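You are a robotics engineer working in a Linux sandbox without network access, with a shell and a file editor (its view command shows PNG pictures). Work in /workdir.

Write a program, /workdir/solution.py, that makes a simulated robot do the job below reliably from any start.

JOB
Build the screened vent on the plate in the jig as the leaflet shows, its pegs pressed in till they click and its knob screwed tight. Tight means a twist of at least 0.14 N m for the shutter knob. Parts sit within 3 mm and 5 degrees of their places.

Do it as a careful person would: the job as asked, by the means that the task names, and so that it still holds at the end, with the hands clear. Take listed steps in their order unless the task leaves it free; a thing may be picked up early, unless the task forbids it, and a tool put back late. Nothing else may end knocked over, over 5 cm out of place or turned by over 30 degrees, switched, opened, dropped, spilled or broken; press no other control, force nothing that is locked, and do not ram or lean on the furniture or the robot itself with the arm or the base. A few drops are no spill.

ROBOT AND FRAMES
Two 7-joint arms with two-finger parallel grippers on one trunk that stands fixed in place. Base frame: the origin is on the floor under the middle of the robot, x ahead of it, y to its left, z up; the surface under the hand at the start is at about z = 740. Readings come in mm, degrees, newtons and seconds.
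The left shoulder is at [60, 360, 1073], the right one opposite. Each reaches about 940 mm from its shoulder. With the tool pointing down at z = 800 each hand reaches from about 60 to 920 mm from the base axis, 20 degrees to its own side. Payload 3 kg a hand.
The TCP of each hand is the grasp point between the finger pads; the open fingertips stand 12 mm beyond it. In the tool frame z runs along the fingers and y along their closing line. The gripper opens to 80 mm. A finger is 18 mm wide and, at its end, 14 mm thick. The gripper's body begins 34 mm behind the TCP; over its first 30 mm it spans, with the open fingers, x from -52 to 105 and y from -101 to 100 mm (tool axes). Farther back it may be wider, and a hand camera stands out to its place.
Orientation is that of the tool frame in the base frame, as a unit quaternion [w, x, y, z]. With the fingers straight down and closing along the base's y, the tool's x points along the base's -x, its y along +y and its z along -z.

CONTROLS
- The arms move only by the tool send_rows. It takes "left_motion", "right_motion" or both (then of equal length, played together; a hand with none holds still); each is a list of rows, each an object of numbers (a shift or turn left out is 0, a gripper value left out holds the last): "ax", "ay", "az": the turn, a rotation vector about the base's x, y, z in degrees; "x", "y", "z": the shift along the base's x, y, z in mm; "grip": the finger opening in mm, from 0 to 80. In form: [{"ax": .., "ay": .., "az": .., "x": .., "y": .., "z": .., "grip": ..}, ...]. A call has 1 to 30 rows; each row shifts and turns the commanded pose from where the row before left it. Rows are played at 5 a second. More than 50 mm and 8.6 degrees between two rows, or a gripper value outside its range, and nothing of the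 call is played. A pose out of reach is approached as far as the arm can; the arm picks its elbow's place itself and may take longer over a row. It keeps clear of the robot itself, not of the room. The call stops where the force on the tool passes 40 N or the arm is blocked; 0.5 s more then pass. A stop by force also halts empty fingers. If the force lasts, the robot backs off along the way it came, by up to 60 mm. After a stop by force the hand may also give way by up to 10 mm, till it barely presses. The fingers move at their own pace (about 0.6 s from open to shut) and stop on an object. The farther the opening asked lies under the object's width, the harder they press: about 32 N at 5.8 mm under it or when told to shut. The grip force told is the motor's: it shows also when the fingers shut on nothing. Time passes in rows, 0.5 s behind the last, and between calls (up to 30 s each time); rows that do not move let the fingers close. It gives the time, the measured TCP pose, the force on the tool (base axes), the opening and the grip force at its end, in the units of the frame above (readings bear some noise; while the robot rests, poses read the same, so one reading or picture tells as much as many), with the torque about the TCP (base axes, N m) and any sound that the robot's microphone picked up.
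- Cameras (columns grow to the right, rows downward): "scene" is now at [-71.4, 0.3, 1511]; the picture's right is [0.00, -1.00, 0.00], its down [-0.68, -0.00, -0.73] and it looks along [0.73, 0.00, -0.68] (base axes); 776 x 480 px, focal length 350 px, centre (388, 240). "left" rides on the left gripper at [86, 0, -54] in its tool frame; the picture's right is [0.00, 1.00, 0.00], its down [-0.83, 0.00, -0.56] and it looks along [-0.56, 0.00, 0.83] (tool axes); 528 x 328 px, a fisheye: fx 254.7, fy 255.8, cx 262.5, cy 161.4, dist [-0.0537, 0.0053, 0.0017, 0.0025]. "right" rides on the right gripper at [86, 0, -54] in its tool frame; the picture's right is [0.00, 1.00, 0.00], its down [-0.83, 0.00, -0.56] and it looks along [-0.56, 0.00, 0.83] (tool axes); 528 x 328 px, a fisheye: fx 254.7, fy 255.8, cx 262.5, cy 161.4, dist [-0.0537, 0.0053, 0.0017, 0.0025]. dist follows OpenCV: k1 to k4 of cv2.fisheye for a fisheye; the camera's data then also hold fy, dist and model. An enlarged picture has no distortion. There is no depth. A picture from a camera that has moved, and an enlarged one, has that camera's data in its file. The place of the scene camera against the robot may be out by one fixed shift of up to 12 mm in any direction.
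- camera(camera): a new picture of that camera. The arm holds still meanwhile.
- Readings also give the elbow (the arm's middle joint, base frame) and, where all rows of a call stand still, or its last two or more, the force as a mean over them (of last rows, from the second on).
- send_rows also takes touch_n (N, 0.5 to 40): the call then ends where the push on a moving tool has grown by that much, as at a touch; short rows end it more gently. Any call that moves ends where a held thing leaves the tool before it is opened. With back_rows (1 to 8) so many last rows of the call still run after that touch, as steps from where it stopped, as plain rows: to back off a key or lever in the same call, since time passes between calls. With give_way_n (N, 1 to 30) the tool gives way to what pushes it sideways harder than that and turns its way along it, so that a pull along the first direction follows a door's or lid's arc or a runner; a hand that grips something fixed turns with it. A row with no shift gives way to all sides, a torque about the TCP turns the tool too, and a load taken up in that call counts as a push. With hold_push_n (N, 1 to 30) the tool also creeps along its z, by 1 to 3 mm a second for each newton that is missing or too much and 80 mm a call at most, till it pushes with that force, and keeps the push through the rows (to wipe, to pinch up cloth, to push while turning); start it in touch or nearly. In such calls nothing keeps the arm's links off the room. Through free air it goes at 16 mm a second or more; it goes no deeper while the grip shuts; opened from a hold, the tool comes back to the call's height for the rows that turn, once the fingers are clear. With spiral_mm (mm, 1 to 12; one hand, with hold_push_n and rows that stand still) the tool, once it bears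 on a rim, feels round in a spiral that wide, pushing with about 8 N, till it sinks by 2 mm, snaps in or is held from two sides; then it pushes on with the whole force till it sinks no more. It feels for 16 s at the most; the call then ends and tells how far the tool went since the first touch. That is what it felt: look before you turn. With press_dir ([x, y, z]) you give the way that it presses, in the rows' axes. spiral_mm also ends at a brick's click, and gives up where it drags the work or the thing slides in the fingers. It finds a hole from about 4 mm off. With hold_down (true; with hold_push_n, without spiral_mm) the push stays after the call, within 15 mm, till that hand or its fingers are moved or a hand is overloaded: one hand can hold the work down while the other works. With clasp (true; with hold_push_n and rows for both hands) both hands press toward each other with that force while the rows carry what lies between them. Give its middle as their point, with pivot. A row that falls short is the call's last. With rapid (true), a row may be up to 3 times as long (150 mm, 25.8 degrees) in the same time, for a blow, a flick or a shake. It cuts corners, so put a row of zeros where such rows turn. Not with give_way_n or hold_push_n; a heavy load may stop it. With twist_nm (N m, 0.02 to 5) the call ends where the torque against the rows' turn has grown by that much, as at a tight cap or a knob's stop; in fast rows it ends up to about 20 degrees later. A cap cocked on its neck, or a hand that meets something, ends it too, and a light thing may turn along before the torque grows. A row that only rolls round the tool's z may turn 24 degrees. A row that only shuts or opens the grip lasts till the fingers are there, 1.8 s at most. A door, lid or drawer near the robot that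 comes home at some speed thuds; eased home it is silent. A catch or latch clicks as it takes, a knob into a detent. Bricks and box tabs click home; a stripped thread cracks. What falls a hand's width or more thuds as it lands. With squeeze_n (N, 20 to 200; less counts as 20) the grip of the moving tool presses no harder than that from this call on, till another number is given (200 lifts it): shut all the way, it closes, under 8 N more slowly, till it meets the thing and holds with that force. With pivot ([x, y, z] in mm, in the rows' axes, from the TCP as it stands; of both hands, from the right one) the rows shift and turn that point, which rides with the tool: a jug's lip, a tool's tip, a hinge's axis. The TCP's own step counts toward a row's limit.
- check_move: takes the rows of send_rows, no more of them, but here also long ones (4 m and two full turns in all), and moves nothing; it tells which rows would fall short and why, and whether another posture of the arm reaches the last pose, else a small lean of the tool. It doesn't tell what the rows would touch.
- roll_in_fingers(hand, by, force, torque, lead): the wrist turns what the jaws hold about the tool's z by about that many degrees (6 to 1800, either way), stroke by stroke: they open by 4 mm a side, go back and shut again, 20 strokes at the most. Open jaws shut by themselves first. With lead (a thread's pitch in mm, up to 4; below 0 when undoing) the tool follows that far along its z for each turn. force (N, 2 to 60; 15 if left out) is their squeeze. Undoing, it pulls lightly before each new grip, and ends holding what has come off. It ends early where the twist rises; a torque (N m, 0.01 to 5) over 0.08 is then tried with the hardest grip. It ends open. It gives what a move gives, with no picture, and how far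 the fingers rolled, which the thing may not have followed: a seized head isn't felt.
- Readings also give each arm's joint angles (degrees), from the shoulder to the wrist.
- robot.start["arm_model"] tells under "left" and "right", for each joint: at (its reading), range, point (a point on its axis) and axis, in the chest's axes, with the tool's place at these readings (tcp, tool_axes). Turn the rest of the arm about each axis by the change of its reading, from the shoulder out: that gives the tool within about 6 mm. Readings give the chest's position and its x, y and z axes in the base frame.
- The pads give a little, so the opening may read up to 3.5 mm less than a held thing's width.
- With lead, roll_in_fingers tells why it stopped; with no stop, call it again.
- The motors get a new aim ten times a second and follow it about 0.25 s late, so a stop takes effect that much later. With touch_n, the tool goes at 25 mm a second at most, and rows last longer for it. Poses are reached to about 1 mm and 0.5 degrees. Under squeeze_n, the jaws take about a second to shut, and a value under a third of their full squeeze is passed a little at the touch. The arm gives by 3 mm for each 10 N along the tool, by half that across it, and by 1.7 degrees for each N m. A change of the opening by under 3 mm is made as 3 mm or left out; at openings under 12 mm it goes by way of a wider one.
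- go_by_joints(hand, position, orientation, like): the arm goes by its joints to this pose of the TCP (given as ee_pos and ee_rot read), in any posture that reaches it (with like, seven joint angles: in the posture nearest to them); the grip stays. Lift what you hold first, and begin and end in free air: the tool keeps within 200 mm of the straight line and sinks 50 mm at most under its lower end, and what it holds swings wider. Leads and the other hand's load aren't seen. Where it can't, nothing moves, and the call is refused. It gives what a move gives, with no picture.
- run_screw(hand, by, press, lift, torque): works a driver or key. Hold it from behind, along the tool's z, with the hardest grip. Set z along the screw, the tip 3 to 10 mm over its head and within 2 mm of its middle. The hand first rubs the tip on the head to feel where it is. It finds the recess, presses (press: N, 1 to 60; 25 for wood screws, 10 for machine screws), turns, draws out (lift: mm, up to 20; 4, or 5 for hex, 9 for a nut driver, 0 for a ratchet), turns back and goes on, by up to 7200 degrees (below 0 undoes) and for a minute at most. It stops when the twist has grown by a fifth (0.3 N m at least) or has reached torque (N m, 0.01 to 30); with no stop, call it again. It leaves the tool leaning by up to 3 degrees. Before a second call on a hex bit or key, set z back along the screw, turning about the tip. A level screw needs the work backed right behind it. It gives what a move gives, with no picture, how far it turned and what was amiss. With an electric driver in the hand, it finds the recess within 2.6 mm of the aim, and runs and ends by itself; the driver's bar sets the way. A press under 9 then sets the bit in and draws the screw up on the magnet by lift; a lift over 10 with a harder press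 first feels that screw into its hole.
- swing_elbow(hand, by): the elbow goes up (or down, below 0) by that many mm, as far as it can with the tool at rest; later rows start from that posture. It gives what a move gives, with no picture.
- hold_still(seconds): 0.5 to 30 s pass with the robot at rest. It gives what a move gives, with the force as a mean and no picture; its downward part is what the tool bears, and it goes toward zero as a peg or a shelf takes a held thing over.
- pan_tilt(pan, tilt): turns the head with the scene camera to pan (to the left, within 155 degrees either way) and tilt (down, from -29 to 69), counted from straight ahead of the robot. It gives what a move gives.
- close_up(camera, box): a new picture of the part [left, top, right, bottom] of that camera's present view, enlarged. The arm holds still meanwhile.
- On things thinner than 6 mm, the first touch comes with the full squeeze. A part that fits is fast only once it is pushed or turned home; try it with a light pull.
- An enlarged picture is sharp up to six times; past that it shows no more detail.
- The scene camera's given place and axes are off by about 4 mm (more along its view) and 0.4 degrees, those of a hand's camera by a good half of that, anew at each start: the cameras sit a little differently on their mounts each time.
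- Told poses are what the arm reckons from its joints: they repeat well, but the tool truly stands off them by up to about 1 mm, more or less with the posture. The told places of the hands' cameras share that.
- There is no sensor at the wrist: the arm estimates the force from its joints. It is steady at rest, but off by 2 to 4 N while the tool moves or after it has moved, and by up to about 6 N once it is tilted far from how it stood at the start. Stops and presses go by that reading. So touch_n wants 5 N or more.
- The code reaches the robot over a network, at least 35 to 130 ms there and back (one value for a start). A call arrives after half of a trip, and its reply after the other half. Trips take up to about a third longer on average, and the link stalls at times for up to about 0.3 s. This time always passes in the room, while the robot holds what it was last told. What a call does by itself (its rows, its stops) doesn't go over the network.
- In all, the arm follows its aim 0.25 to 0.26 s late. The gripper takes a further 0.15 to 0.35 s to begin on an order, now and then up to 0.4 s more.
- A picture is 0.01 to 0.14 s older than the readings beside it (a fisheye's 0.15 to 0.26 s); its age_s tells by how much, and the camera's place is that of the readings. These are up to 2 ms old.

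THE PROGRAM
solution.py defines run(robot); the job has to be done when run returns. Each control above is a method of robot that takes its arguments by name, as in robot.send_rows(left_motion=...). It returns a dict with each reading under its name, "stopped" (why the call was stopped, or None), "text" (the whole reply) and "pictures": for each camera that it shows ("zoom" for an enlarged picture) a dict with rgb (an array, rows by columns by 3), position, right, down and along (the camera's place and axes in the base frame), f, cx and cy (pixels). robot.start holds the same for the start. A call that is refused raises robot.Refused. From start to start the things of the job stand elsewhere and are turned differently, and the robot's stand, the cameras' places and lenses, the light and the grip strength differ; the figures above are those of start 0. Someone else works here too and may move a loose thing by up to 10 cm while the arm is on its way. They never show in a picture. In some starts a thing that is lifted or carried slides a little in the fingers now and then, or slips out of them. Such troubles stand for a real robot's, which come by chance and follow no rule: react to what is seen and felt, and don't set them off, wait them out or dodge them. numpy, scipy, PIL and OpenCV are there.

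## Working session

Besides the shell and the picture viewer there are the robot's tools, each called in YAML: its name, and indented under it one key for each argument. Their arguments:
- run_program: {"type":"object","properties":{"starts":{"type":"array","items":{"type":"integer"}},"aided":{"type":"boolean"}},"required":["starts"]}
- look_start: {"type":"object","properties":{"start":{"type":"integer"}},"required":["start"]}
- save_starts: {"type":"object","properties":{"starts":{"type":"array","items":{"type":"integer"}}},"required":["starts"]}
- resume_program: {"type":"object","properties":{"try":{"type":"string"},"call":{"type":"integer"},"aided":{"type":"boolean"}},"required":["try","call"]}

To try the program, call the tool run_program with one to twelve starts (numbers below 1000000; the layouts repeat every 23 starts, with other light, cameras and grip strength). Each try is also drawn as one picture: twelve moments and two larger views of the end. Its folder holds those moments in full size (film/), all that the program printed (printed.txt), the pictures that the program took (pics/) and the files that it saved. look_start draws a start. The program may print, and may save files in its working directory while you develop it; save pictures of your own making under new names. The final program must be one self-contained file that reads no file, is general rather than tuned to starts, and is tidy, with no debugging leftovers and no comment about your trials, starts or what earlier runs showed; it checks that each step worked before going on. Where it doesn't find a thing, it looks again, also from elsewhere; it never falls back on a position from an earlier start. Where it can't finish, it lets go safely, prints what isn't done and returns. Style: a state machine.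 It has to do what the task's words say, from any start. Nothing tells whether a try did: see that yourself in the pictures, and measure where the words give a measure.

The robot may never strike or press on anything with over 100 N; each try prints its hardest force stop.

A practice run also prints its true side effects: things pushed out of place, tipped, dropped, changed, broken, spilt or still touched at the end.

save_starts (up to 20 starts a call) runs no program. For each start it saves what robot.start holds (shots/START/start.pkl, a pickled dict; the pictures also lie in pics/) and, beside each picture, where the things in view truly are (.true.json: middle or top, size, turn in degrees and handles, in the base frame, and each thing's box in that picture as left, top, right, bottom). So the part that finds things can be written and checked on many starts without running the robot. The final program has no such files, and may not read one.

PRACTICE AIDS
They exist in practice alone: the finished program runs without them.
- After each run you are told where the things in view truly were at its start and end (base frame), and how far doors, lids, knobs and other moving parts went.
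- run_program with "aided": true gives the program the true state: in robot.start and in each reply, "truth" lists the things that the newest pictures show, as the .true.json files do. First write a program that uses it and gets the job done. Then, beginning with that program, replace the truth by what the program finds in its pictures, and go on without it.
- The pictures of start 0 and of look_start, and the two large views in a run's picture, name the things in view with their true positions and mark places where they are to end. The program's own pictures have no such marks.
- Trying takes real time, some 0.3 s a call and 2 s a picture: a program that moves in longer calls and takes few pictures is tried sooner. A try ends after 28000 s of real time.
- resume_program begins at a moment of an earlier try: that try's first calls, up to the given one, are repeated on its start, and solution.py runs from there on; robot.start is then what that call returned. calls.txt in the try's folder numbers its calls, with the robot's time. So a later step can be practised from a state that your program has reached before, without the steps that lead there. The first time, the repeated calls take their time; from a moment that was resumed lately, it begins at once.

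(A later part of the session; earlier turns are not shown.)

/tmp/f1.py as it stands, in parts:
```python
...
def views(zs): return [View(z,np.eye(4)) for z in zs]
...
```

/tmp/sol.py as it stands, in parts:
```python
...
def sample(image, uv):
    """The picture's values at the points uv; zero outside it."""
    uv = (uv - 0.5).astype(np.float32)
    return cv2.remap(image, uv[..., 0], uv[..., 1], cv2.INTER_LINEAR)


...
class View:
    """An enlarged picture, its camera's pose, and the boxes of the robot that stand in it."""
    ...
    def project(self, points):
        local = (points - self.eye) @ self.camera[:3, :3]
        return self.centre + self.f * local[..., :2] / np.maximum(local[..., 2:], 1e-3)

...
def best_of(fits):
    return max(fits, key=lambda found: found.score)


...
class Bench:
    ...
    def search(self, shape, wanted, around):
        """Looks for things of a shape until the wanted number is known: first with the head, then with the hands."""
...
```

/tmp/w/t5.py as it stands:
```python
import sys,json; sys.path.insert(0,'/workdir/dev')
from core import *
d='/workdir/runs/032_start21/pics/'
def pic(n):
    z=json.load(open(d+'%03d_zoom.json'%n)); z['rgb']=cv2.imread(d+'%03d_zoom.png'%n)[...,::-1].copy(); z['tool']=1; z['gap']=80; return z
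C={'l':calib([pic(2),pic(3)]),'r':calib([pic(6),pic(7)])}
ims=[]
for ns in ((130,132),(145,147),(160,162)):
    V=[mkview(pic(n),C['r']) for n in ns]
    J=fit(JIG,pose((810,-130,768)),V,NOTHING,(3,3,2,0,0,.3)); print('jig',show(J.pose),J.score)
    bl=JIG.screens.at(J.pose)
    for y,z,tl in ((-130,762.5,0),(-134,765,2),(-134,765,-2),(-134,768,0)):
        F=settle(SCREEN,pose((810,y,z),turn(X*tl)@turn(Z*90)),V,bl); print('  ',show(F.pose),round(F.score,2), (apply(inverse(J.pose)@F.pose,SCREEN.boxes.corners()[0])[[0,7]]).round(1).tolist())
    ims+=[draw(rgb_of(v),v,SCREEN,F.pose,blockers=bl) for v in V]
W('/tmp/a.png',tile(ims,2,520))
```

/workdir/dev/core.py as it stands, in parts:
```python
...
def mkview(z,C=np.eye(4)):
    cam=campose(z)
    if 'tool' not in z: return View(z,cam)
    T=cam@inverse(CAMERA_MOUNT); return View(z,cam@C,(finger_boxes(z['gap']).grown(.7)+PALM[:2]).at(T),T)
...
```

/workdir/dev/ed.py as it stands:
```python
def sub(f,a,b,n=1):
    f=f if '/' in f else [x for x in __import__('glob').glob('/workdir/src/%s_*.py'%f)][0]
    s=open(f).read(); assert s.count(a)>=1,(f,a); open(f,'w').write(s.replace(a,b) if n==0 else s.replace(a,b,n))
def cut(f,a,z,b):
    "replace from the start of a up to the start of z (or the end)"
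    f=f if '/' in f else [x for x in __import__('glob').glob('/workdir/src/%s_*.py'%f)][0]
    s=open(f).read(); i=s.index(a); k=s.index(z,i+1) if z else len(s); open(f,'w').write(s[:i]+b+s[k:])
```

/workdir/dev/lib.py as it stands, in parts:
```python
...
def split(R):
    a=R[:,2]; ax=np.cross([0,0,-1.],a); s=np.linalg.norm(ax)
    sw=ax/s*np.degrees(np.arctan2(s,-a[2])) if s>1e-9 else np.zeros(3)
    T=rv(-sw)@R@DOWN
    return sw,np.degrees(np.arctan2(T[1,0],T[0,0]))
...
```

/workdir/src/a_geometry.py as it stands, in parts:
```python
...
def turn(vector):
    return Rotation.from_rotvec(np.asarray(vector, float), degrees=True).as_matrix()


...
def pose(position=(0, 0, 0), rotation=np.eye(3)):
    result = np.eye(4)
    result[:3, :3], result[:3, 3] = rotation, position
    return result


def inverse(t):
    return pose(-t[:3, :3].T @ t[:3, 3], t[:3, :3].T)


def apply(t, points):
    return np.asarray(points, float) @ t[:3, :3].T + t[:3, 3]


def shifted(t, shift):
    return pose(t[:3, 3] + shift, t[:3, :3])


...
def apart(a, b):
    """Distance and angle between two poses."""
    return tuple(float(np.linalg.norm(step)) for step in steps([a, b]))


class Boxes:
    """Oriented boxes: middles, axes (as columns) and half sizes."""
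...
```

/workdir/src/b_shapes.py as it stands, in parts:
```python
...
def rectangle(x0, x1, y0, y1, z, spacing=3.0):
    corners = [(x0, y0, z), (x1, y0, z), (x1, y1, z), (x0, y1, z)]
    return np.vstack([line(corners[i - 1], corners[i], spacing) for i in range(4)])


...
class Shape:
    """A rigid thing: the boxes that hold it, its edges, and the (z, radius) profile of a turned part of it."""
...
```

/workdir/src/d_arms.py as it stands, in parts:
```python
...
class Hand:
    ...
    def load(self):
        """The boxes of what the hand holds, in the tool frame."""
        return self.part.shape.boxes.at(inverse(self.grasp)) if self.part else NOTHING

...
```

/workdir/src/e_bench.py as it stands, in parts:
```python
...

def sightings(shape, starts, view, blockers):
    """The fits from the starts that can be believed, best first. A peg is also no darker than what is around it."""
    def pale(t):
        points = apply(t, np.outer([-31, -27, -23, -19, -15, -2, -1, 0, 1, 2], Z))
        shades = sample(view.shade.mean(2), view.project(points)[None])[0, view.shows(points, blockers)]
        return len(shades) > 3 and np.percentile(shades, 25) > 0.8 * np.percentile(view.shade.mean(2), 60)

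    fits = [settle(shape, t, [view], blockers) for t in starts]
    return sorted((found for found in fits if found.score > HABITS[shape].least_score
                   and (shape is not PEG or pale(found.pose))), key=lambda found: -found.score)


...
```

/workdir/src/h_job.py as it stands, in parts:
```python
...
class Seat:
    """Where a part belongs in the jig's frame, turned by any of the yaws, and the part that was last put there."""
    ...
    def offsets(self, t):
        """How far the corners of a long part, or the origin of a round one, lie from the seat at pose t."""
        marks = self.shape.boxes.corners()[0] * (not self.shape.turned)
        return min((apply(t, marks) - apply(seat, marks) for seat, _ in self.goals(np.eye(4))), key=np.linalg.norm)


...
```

View /tmp/a.png

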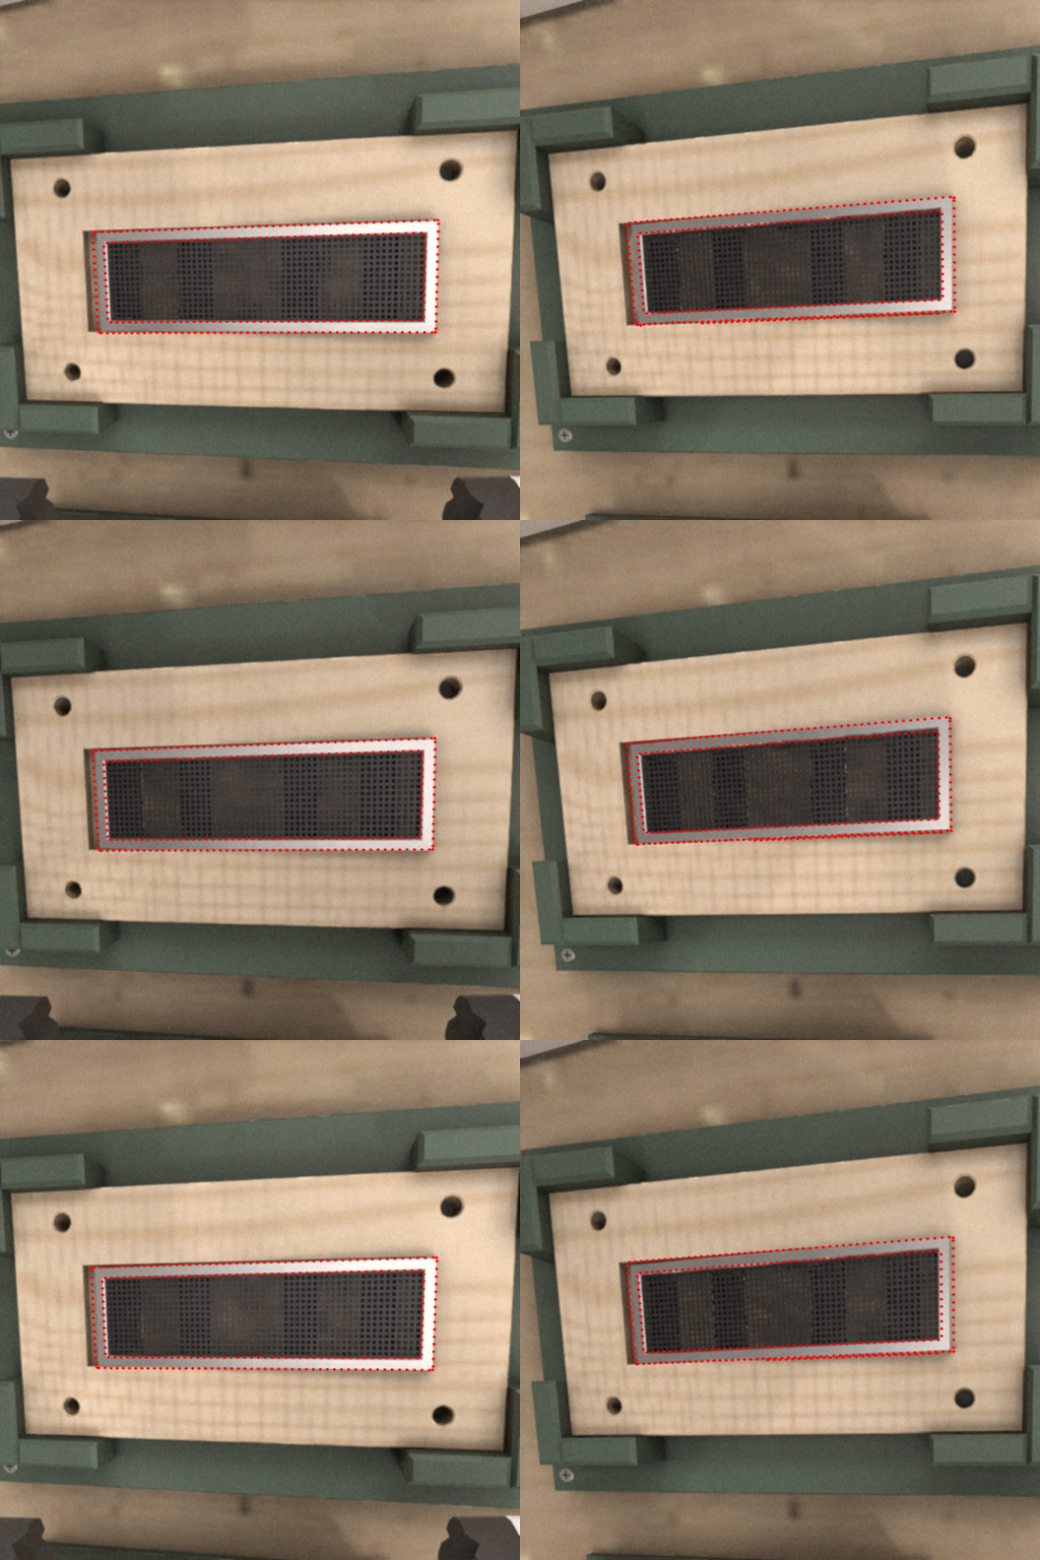

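```bash
cd /workdir && cat > /tmp/e4.py <<'EOF'
from ed import *
sub('e','''def sightings(''','''def screen_fit(start, views, blockers):
    """Fits the screen in or on the pocket. Its edges alone also fit a frame's width off, so its dark mesh leads."""
    def shade(margin):
        corners = np.array([(1, 1, 0), (1, -1, 0), (-1, -1, 0), (-1, 1, 0)]) * (70 + margin, 18 + margin, 0)
        rim = np.linspace(corners, np.roll(corners, 1, 0), 20)[2:-2].reshape(-1, 3) + Z * SCREEN_THICK
        uv = views[0].project(apply(start, rim) + shifts[:, None])
        return np.log(sample(views[0].shade.mean(2), uv) + 10).mean(1)

    shifts = np.array(list(itertools.product(range(-12, 13), range(-12, 13), [0])))
    start = shifted(start, shifts[np.argmax(shade(1.2) - shade(-1.2))])
    return best_of(fit(SCREEN, start @ pose(Z * up, turn(Y * pitch)), views, blockers, (2, 2, 2, 1.5, 1.5, 1.5), 1.5)
                   for up, pitch in ((-2.7, 0), (0, -2), (0, 2), (2.7, 0)))


def sightings(''')
EOF
PYTHONPATH=dev python /tmp/e4.py; cd /tmp/w; cat > t6.py <<'EOF'
import sys,json,glob,re,os; sys.path.insert(0,'/workdir/dev')
from core import *
def pv(f):
    d=pickle.load(open(f,'rb')); return View(d,d['camera'],Boxes(*d['blockers']),d['tool'])
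def go(V,yp,tag):
    J=fit(JIG,pose((810,yp,768)),V,NOTHING,(3,3,2,0,0,.3)); bl=JIG.screens.at(J.pose)
    F=screen_fit(J.pose@pose(Z*-2.7,turn(Z*90)),V,bl)
    o=Seat(SCREEN,(0,0,-5.5),(90,-90)).offsets(inverse(J.pose)@F.pose)
    print(tag,'%.2f'%F.score,'mean',o.mean(0).round(1),'max',np.abs(o).max(0).round(1),'z',o[:,2].min().round(1),o[:,2].max().round(1))
for f in sorted(glob.glob('/workdir/runs/0[23]*/log.txt')):
    if f.split('/')[3][:3]<'028': continue
    st=None
    for l in open(f):
        if 'STATE' in l: st=l.split()[2]
        if ' holds ' in l and st=='SCREEN':
            n=int(l.split()[0]); P=[p for p in sorted(glob.glob(os.path.dirname(f)+'/v/*.pkl')) if int(p[-8:-4])<=n][-2:]
            m=re.search(r'\[(\S+), (\S+), (\S+)\] yaw\S+ (tilt\d+)',l)
            yp=min((-130,-80,-30,20,70,170),key=lambda y:abs(y-float(m[2])))
            go([pv(p) for p in P],yp,'%s %4d true %2.0f %2.0f %1.0f %s |'%(f.split('/')[3][:11],n,float(m[1])-810,float(m[2])-yp,float(m[3])-765,m[4]))
exec(open('t5.py').read().split('ims=[]')[0])
for ns in ((130,132),(145,147),(160,162)): go([mkview(pic(n),C['r']) for n in ns],-130,'032_21')
EOF
python t6.py | sort -k6,6n -s | cut -c1-130
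```

```text
028_start1   96 true  0  0 0 tilt0 | 0.76 mean [ 0.1 -0.5 -0. ] max [0.6 0.6 0.6] z -0.6 0.6
028_start2  123 true  0  0 0 tilt0 | 0.62 mean [-0.7 -4.8  0.9] max [0.8 4.9 2. ] z -0.2 2.0
028_start3  188 true  0  0 0 tilt0 | 0.80 mean [ 0.5 -0.5  0.9] max [0.6 0.5 2.4] z -0.7 2.4
028_start4  104 true  0 -1 0 tilt0 | 0.79 mean [-0.5 -0.5  0.7] max [0.8 0.5 1.1] z 0.4 1.1
029_start3  110 true  0 -1 0 tilt0 | 0.79 mean [ 0.3 -0.7  0.3] max [0.8 0.8 0.9] z -0.4 0.9
029_start5  137 true  0 -1 0 tilt0 | 0.57 mean [0.5 4.7 0.2] max [0.6 4.8 1.6] z -1.2 1.6
029_start6  111 true  1  0 0 tilt0 | 0.76 mean [ 0.4 -0.1  0.5] max [0.5 0.1 1.2] z -0.1 1.2
029_start7  147 true  0 -1 0 tilt0 | 0.80 mean [-0.2 -0.5  0. ] max [0.4 0.6 0.4] z -0.4 0.4
029_start8  125 true  0  0 0 tilt0 | 0.73 mean [-0.   0.1  1.5] max [0.3 0.2 2.4] z 0.6 2.4
029_start9  114 true  0 -1 0 tilt0 | 0.57 mean [-0.   4.6  1.9] max [0.1 4.7 4. ] z -0.2 4.0
030_start10  108 true  0  0 0 tilt0 | 0.60 mean [ 0.3 -4.6  1.6] max [0.5 4.6 4. ] z -0.8 4.0
030_start11  133 true  0  0 0 tilt0 | 0.54 mean [-0.  -5.6  1.8] max [0.7 5.8 2.9] z 0.7 2.9
030_start12  117 true  0 -1 0 tilt0 | 0.80 mean [-0.3 -0.6  0. ] max [0.4 0.6 0.4] z -0.4 0.4
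030_start13  124 true  0 -1 0 tilt0 | 0.77 mean [-0.3 -0.2 -0.6] max [0.6 0.3 0.9] z -0.9 -0.3
030_start7  156 true  1  0 0 tilt0 | 0.63 mean [-0.  -5.   1.7] max [0.7 5.4 6.5] z -3.0 6.5
030_start9  132 true  0  0 0 tilt0 | 0.59 mean [0.2 4.6 1.1] max [0.3 4.7 2.9] z -0.7 2.9
031_start14  206 true -1 -1 0 tilt0 | 0.76 mean [-0.6 -0.4 -0.7] max [0.8 0.5 1.1] z -1.1 -0.3
031_start15  163 true -1 -1 0 tilt0 | 0.62 mean [-0.9  4.6  1.1] max [1.  4.7 3.3] z -1.1 3.3
031_start16  148 true  0  0 0 tilt0 | 0.77 mean [-0.  -0.4 -1.3] max [0.5 0.5 2.4] z -2.4 -0.2
031_start17  125 true  0  0 0 tilt0 | 0.75 mean [-0.1  0.1 -0.9] max [0.2 0.1 1.3] z -1.3 -0.4
031_start18  105 true  0  0 0 tilt0 | 0.61 mean [ 0.1 -4.8  2.1] max [0.5 5.  5. ] z -0.7 5.0
031_start19  134 true  0  0 0 tilt0 | 0.79 mean [-0.3 -0.3 -0.6] max [0.6 0.4 0.9] z -0.9 -0.2
033_start14  215 true  0  0 0 tilt0 | 0.52 mean [-0.4  4.8  0.8] max [0.6 4.8 2.1] z -0.5 2.1
033_start19  133 true  0  0 0 tilt0 | 0.76 mean [-0.3  0.   0.7] max [0.5 0.1 2.3] z -1.0 2.3
033_start21  111 true -1  0 0 tilt0 | 0.67 mean [-0.5 -4.5 -0.3] max [0.7 4.6 0.9] z -0.9 0.2
032_21 0.62 mean [-0.2 -5.4  2.7] max [0.4 5.6 6.2] z -0.8 6.2
028_start2  110 true -1  1 3 tilt7 | 0.73 mean [-0.8  0.4  2.4] max [1.5 0.4 5.4] z -0.7 5.4
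028_start3  175 true  0 -3 3 tilt2 | 0.74 mean [ 0.5 -3.4  2.6] max [0.7 3.5 5.8] z -0.6 5.8
029_start6   98 true  0  1 3 tilt2 | 0.73 mean [0.3 0.9 2.6] max [0.4 1.  5.2] z 0.1 5.2
029_start8  112 true -1 -4 3 tilt2 | 0.74 mean [-0.7 -3.5  2.7] max [0.9 3.7 5.2] z 0.3 5.2
029_start9  101 true  0 -1 3 tilt2 | 0.76 mean [-0.4 -1.   2.3] max [0.7 1.2 5. ] z -0.4 5.0
030_start11  120 true  0 -2 3 tilt2 | 0.72 mean [-0.6 -1.5  2.8] max [0.7 1.7 5.6] z -0.1 5.6
030_start7  143 true  0  1 3 tilt2 | 0.74 mean [0.6 1.2 3.1] max [0.8 1.3 4.5] z 1.6 4.5
031_start16  135 true  0 -1 3 tilt2 | 0.78 mean [-0.6 -1.1  2.2] max [0.8 1.2 5.3] z -0.9 5.3
031_start17  110 true  0  1 3 tilt2 | 0.77 mean [0.3 1.  2. ] max [0.5 1.2 4.1] z -0.0 4.1
031_start19  121 true  0 -3 3 tilt2 | 0.75 mean [-0.2 -2.2  2.5] max [0.6 2.5 5.3] z -0.3 5.3
033_start14  202 true  0 -1 3 tilt2 | 0.71 mean [-0.2 -0.5  2.6] max [0.4 0.7 5.8] z -0.7 5.8
033_start19  120 true  0 -4 3 tilt2 | 0.69 mean [ 0.  -3.3  2.8] max [0.7 3.7 6.2] z -0.5 6.2
032_21 0.65 mean [-0.4 -4.4  3. ] max [0.7 4.6 4.7] z 1.2 4.7
032_21 0.59 mean [-0.5 -4.3  3.5] max [0.6 4.4 5.4] z 1.7 5.4
029_start3   97 true  1 -3 5 tilt0 | 0.73 mean [ 0.8 -2.9  5.4] max [1.2 3.1 6. ] z 4.8 6.0
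029_start7  134 true  1 -1 5 tilt0 | 0.71 mean [ 1.3 -0.7  5.1] max [1.7 0.8 5.4] z 4.8 5.4
029_start8   99 true  1 -5 5 tilt0 | 0.73 mean [ 0.6 -4.5  5.3] max [0.8 4.6 5.7] z 4.9 5.7
030_start13  111 true  1 -4 5 tilt0 | 0.72 mean [ 1.  -3.   5.7] max [1.1 3.1 7.1] z 4.4 7.1
030_start9  119 true -1 -1 5 tilt0 | 0.70 mean [-0.9 -0.9  4.9] max [1.2 1.  5. ] z 4.7 5.0
031_start14  193 true  1 -2 5 tilt0 | 0.71 mean [ 1.  -1.3  4.9] max [1.1 1.3 5.2] z 4.5 5.2
031_start15  148 true -1 -1 5 tilt0 | 0.72 mean [-1.1 -0.9  4.9] max [1.2 1.  5.2] z 4.5 5.2
```

```bash
cd /workdir && cat > /tmp/e5.py <<'EOF'
from ed import *
cut('e','def screen_fit(','def sightings(','')
EOF
PYTHONPATH=dev python /tmp/e5.py; cd /tmp/w; python - <<'EOF'
s=open('t6.py').read()
s=s.replace("    F=screen_fit(J.pose@pose(Z*-2.7,turn(Z*90)),V,bl)\n","""    st=J.pose@pose(Z*-2.7,turn(Z*90))
    FF=[fit(SCREEN, st@pose((by,0,up),turn(Y*pitch)),V,bl,(3,3,2,2,1.5,1.5),2) for by in (-7.5,-5,-2.5,0,2.5,5,7.5) for up,pitch in ((-2.7,0),(0,-2),(0,2),(2.7,0))]
    F=best_of(FF); G=best_of(f for f in FF if apart(f.pose,F.pose)[0]>3.5); tag+=' (%.2f)'%G.score
""")
open('t7.py','w').write(s)
EOF
python t7.py | sort -k6,6n -s | cut -c1-130 | awk 'NR%2==0 || /032_21|tilt[27]/'
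```

```text
032_21 (0.55) 0.62 mean [-0.4 -5.3  3.7] max [0.6 5.4 5.1] z 2.3 5.1
032_21 (0.59) 0.65 mean [-0.4 -4.4  2.9] max [0.7 4.6 4.7] z 1.2 4.7
032_21 (0.48) 0.60 mean [-0.5 -4.2  3.5] max [0.6 4.3 5.4] z 1.6 5.4
028_start1   96 true  0  0 0 tilt0 | (0.68) 0.77 mean [ 0.1 -0.6  0.7] max [0.6 0.8 2. ] z -0.5 2.0
028_start3  188 true  0  0 0 tilt0 | (0.62) 0.80 mean [ 0.4 -0.5  0.7] max [0.5 0.5 1.9] z -0.4 1.9
029_start3  110 true  0 -1 0 tilt0 | (0.65) 0.79 mean [ 0.3 -0.7  0.3] max [0.8 0.8 1. ] z -0.3 1.0
029_start6  111 true  1  0 0 tilt0 | (0.62) 0.76 mean [ 0.4 -0.1  0.5] max [0.5 0.1 1.1] z -0.1 1.1
029_start8  125 true  0  0 0 tilt0 | (0.61) 0.75 mean [ 0.  -0.3  1.1] max [0.2 0.4 2. ] z 0.1 2.0
030_start10  108 true  0  0 0 tilt0 | (0.64) 0.78 mean [0.3 0.7 2. ] max [0.5 0.8 3.7] z 0.2 3.7
030_start12  117 true  0 -1 0 tilt0 | (0.70) 0.80 mean [-0.3 -0.7 -0.1] max [0.4 0.8 0.9] z -0.9 0.6
030_start7  156 true  1  0 0 tilt0 | (0.68) 0.79 mean [ 0.1  0.1 -0.8] max [0.5 0.2 1.7] z -1.7 -0.0
031_start14  206 true -1 -1 0 tilt0 | (0.63) 0.76 mean [-0.6 -0.5 -0.7] max [0.8 0.5 1.2] z -1.2 -0.3
031_start16  148 true  0  0 0 tilt0 | (0.64) 0.77 mean [-0.  -0.4 -1.3] max [0.5 0.6 2.4] z -2.4 -0.1
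031_start18  105 true  0  0 0 tilt0 | (0.65) 0.77 mean [0.  0.5 2.6] max [0.3 0.7 4.8] z 0.4 4.8
033_start14  215 true  0  0 0 tilt0 | (0.60) 0.71 mean [-0.3 -0.7  2.6] max [0.6 0.8 3. ] z 2.2 3.0
033_start21  111 true -1  0 0 tilt0 | (0.67) 0.79 mean [-0.6 -0.4  0.4] max [0.8 0.5 0.9] z -0.1 0.9
028_start2  110 true -1  1 3 tilt7 | (0.57) 0.72 mean [-0.8  0.4  2.4] max [1.5 0.4 5.4] z -0.6 5.4
028_start3  175 true  0 -3 3 tilt2 | (0.57) 0.74 mean [ 0.5 -3.4  2.6] max [0.6 3.5 5.8] z -0.6 5.8
029_start6   98 true  0  1 3 tilt2 | (0.58) 0.73 mean [0.3 0.7 2.6] max [0.5 0.9 5.4] z -0.2 5.4
029_start8  112 true -1 -4 3 tilt2 | (0.63) 0.74 mean [-0.7 -3.5  2.8] max [0.9 3.7 5.2] z 0.3 5.2
029_start9  101 true  0 -1 3 tilt2 | (0.61) 0.76 mean [-0.4 -1.   2.3] max [0.7 1.2 5. ] z -0.4 5.0
030_start11  120 true  0 -2 3 tilt2 | (0.61) 0.70 mean [-0.6 -1.4  2.8] max [0.7 1.6 5.9] z -0.2 5.9
030_start7  143 true  0  1 3 tilt2 | (0.55) 0.74 mean [0.6 1.2 3.1] max [0.8 1.3 4.5] z 1.6 4.5
031_start16  135 true  0 -1 3 tilt2 | (0.60) 0.78 mean [-0.6 -1.1  2.2] max [0.8 1.2 5.3] z -0.9 5.3
031_start17  110 true  0  1 3 tilt2 | (0.59) 0.77 mean [0.3 1.  2. ] max [0.5 1.2 4.1] z 0.0 4.1
031_start19  121 true  0 -3 3 tilt2 | (0.58) 0.75 mean [-0.1 -2.2  2.6] max [0.6 2.5 5.5] z -0.3 5.5
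033_start14  202 true  0 -1 3 tilt2 | (0.59) 0.71 mean [-0.2 -0.5  2.5] max [0.4 0.7 5.8] z -0.7 5.8
033_start19  120 true  0 -4 3 tilt2 | (0.57) 0.69 mean [ 0.  -3.3  2.8] max [0.7 3.7 6.2] z -0.5 6.2
029_start7  134 true  1 -1 5 tilt0 | (0.52) 0.70 mean [ 1.3 -0.8  5.1] max [1.7 0.9 5.4] z 4.8 5.4
030_start13  111 true  1 -4 5 tilt0 | (0.55) 0.72 mean [ 1.  -3.   5.8] max [1.1 3.1 7.1] z 4.4 7.1
031_start14  193 true  1 -2 5 tilt0 | (0.52) 0.71 mean [ 1.  -1.3  4.9] max [1.1 1.3 5.3] z 4.5 5.3
```

```bash
cd /tmp/w; python - <<'EOF'
s=open('t7.py').read()
s=s.replace("def pv(f):","TOP=Shape('top',SCREEN.boxes,[rectangle(-75,75,-23,23,5),rectangle(-70,70,-18,18,5)])\ndef pv(f):").replace("FF=[fit(SCREEN,","FF=[fit(TOP,")
open('t8.py','w').write(s)
EOF
python t8.py | sort -k6,6n -s | cut -c1-130 | awk '{print $1,$4,$5,$6,$7,$9,$10,"y",$0}' | sed -e 's/ y .*mean/ mean/' | cut -c1-110
```

```text
032_21 mean [-0.2 -5.5 2.7] [0.4 5.7 mean [-0.2 -5.5  2.7] max [0.4 5.7 6.3] z -0.8 6.3
032_21 mean [-0.4 -4.4 3. max [0.7 mean [-0.4 -4.4  3. ] max [0.7 4.6 4.7] z 1.2 4.7
032_21 mean [-0.5 -4.2 3.5] [0.7 4.3 mean [-0.5 -4.2  3.5] max [0.7 4.3 5.5] z 1.6 5.5
028_start1 0 0 0 tilt0 (0.60) 0.77 mean [ 0.  -0.5 -0. ] max [0.4 0.6 0.4] z -0.4 0.3
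028_start2 0 0 0 tilt0 (0.67) 0.82 mean [-0.7  0.5  0.9] max [0.8 0.6 1.3] z 0.6 1.3
028_start3 0 0 0 tilt0 (0.63) 0.80 mean [ 0.1 -0.4  0.6] max [0.5 0.6 1. ] z 0.1 1.0
028_start4 0 -1 0 tilt0 (0.62) 0.79 mean [-0.6 -0.5  0.9] max [0.7 0.6 1.1] z 0.7 1.1
029_start3 0 -1 0 tilt0 (0.66) 0.81 mean [ 0.3 -0.7  0.3] max [0.7 0.8 0.9] z -0.3 0.9
029_start5 0 -1 0 tilt0 (0.60) 0.79 mean [ 0.4 -0.3  1. ] max [0.5 0.4 2.6] z -0.5 2.6
029_start6 1 0 0 tilt0 (0.62) 0.75 mean [ 0.5 -0.1  0.4] max [0.6 0.2 1.1] z -0.2 1.1
029_start7 0 -1 0 tilt0 (0.73) 0.80 mean [-0.1 -0.3 -0.5] max [0.3 0.4 0.8] z -0.8 -0.3
029_start8 0 0 0 tilt0 (0.62) 0.77 mean [ 0.  -0.3  1.1] max [0.1 0.4 2.2] z 0.1 2.2
029_start9 0 -1 0 tilt0 (0.62) 0.79 mean [-0.1 -0.5  2.9] max [0.1 0.5 3.2] z 2.6 3.2
030_start10 0 0 0 tilt0 (0.62) 0.79 mean [0.2 0.1 3. ] max [0.6 0.4 6.6] z -0.7 6.6
030_start11 0 0 0 tilt0 (0.67) 0.79 mean [-0.3  0.3  4. ] max [0.4 0.4 6.4] z 1.6 6.4
030_start12 0 -1 0 tilt0 (0.69) 0.80 mean [-0.3 -0.7 -0.1] max [0.4 0.7 0.9] z -0.9 0.6
030_start13 0 -1 0 tilt0 (0.69) 0.79 mean [-0.2 -0.2 -0.6] max [0.6 0.3 1. ] z -1.0 -0.3
030_start7 1 0 0 tilt0 (0.68) 0.79 mean [ 0.5  0.  -0.7] max [0.7 0.1 1.2] z -1.2 -0.3
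030_start9 0 0 0 tilt0 (0.61) 0.78 mean [ 0.  -0.5  2.8] max [0.1 0.5 3.3] z 2.4 3.3
031_start14 -1 -1 0 tilt0 (0.62) 0.77 mean [-0.6 -0.5 -0.8] max [0.8 0.6 1.3] z -1.3 -0.3
031_start15 -1 -1 0 tilt0 (0.63) 0.78 mean [-0.9 -0.7  1.3] max [1.  0.8 3. ] z -0.4 3.0
031_start16 0 0 0 tilt0 (0.64) 0.78 mean [ 0.  -0.4 -1.3] max [0.5 0.6 2.5] z -2.5 -0.1
031_start17 0 0 0 tilt0 (0.65) 0.78 mean [-0.1  0.2 -0.9] max [0.2 0.3 1.6] z -1.6 -0.2
031_start18 0 0 0 tilt0 (0.61) 0.78 mean [0.  0.5 2.6] max [0.3 0.7 4.7] z 0.4 4.7
031_start19 0 0 0 tilt0 (0.70) 0.80 mean [-0.2 -0.2 -0.8] max [0.6 0.4 1.2] z -1.2 -0.4
033_start14 0 0 0 tilt0 (0.59) 0.73 mean [-0.3 -0.7  2.6] max [0.4 0.8 3.1] z 2.1 3.1
033_start19 0 0 0 tilt0 (0.65) 0.78 mean [-0.1 -0.1 -0.7] max [0.5 0.2 1.3] z -1.3 -0.2
033_start21 -1 0 0 tilt0 (0.67) 0.79 mean [-0.4 -0.1 -0.8] max [0.8 0.2 1.4] z -1.4 -0.1
028_start2 -1 1 3 tilt7 (0.57) 0.78 mean [-0.9  0.4  2.6] max [1.5 0.4 5.7] z -0.6 5.7
028_start3 0 -3 3 tilt2 (0.61) 0.76 mean [ 0.4 -3.3  2.7] max [0.5 3.5 5.7] z -0.4 5.7
029_start6 0 1 3 tilt2 (0.55) 0.75 mean [0.3 0.8 2.7] max [0.4 1.  5.3] z -0.0 5.3
029_start8 -1 -4 3 tilt2 (0.66) 0.75 mean [-0.8 -3.5  2.7] max [0.9 3.6 5.1] z 0.3 5.1
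029_start9 0 -1 3 tilt2 (0.59) 0.78 mean [-0.4 -0.9  2.3] max [0.6 1.1 5.1] z -0.5 5.1
030_start11 0 -2 3 tilt2 (0.59) 0.74 mean [-0.6 -1.5  2.9] max [0.7 1.7 5.9] z -0.2 5.9
030_start7 0 1 3 tilt2 (0.57) 0.79 mean [0.6 1.1 3. ] max [0.7 1.2 4.7] z 1.3 4.7
031_start16 0 -1 3 tilt2 (0.64) 0.80 mean [-0.6 -1.1  2.2] max [0.8 1.2 5.3] z -0.9 5.3
031_start17 0 1 3 tilt2 (0.56) 0.78 mean [0.3 1.  2. ] max [0.5 1.2 4.1] z 0.0 4.1
031_start19 0 -3 3 tilt2 (0.62) 0.77 mean [-0.2 -2.2  2.6] max [0.6 2.5 5.4] z -0.3 5.4
033_start14 0 -1 3 tilt2 (0.61) 0.77 mean [-0.1 -0.5  2.5] max [0.6 0.8 5.8] z -0.8 5.8
033_start19 0 -4 3 tilt2 (0.62) 0.75 mean [ 0.1 -3.4  2.8] max [0.7 3.7 6. ] z -0.4 6.0
029_start3 1 -3 5 tilt0 (0.63) 0.79 mean [ 0.8 -3.   5.4] max [1.1 3.1 5.9] z 4.9 5.9
029_start7 1 -1 5 tilt0 (0.54) 0.74 mean [ 1.3 -0.7  5.1] max [1.7 0.9 5.4] z 4.9 5.4
029_start8 1 -5 5 tilt0 (0.62) 0.77 mean [ 0.5 -4.5  5.4] max [0.8 4.6 5.7] z 5.1 5.7
030_start13 1 -4 5 tilt0 (0.58) 0.78 mean [ 0.9 -3.   5.7] max [1.  3.1 7.1] z 4.4 7.1
030_start9 -1 -1 5 tilt0 (0.63) 0.71 mean [-0.9 -0.9  4.9] max [1.2 1.  5.1] z 4.8 5.1
031_start14 1 -2 5 tilt0 (0.58) 0.72 mean [ 1.  -1.3  4.9] max [1.  1.3 5.2] z 4.6 5.2
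031_start15 -1 -1 5 tilt0 (0.64) 0.74 mean [-1.1 -0.9  4.9] max [1.2 1.  5.1] z 4.6 5.1
```

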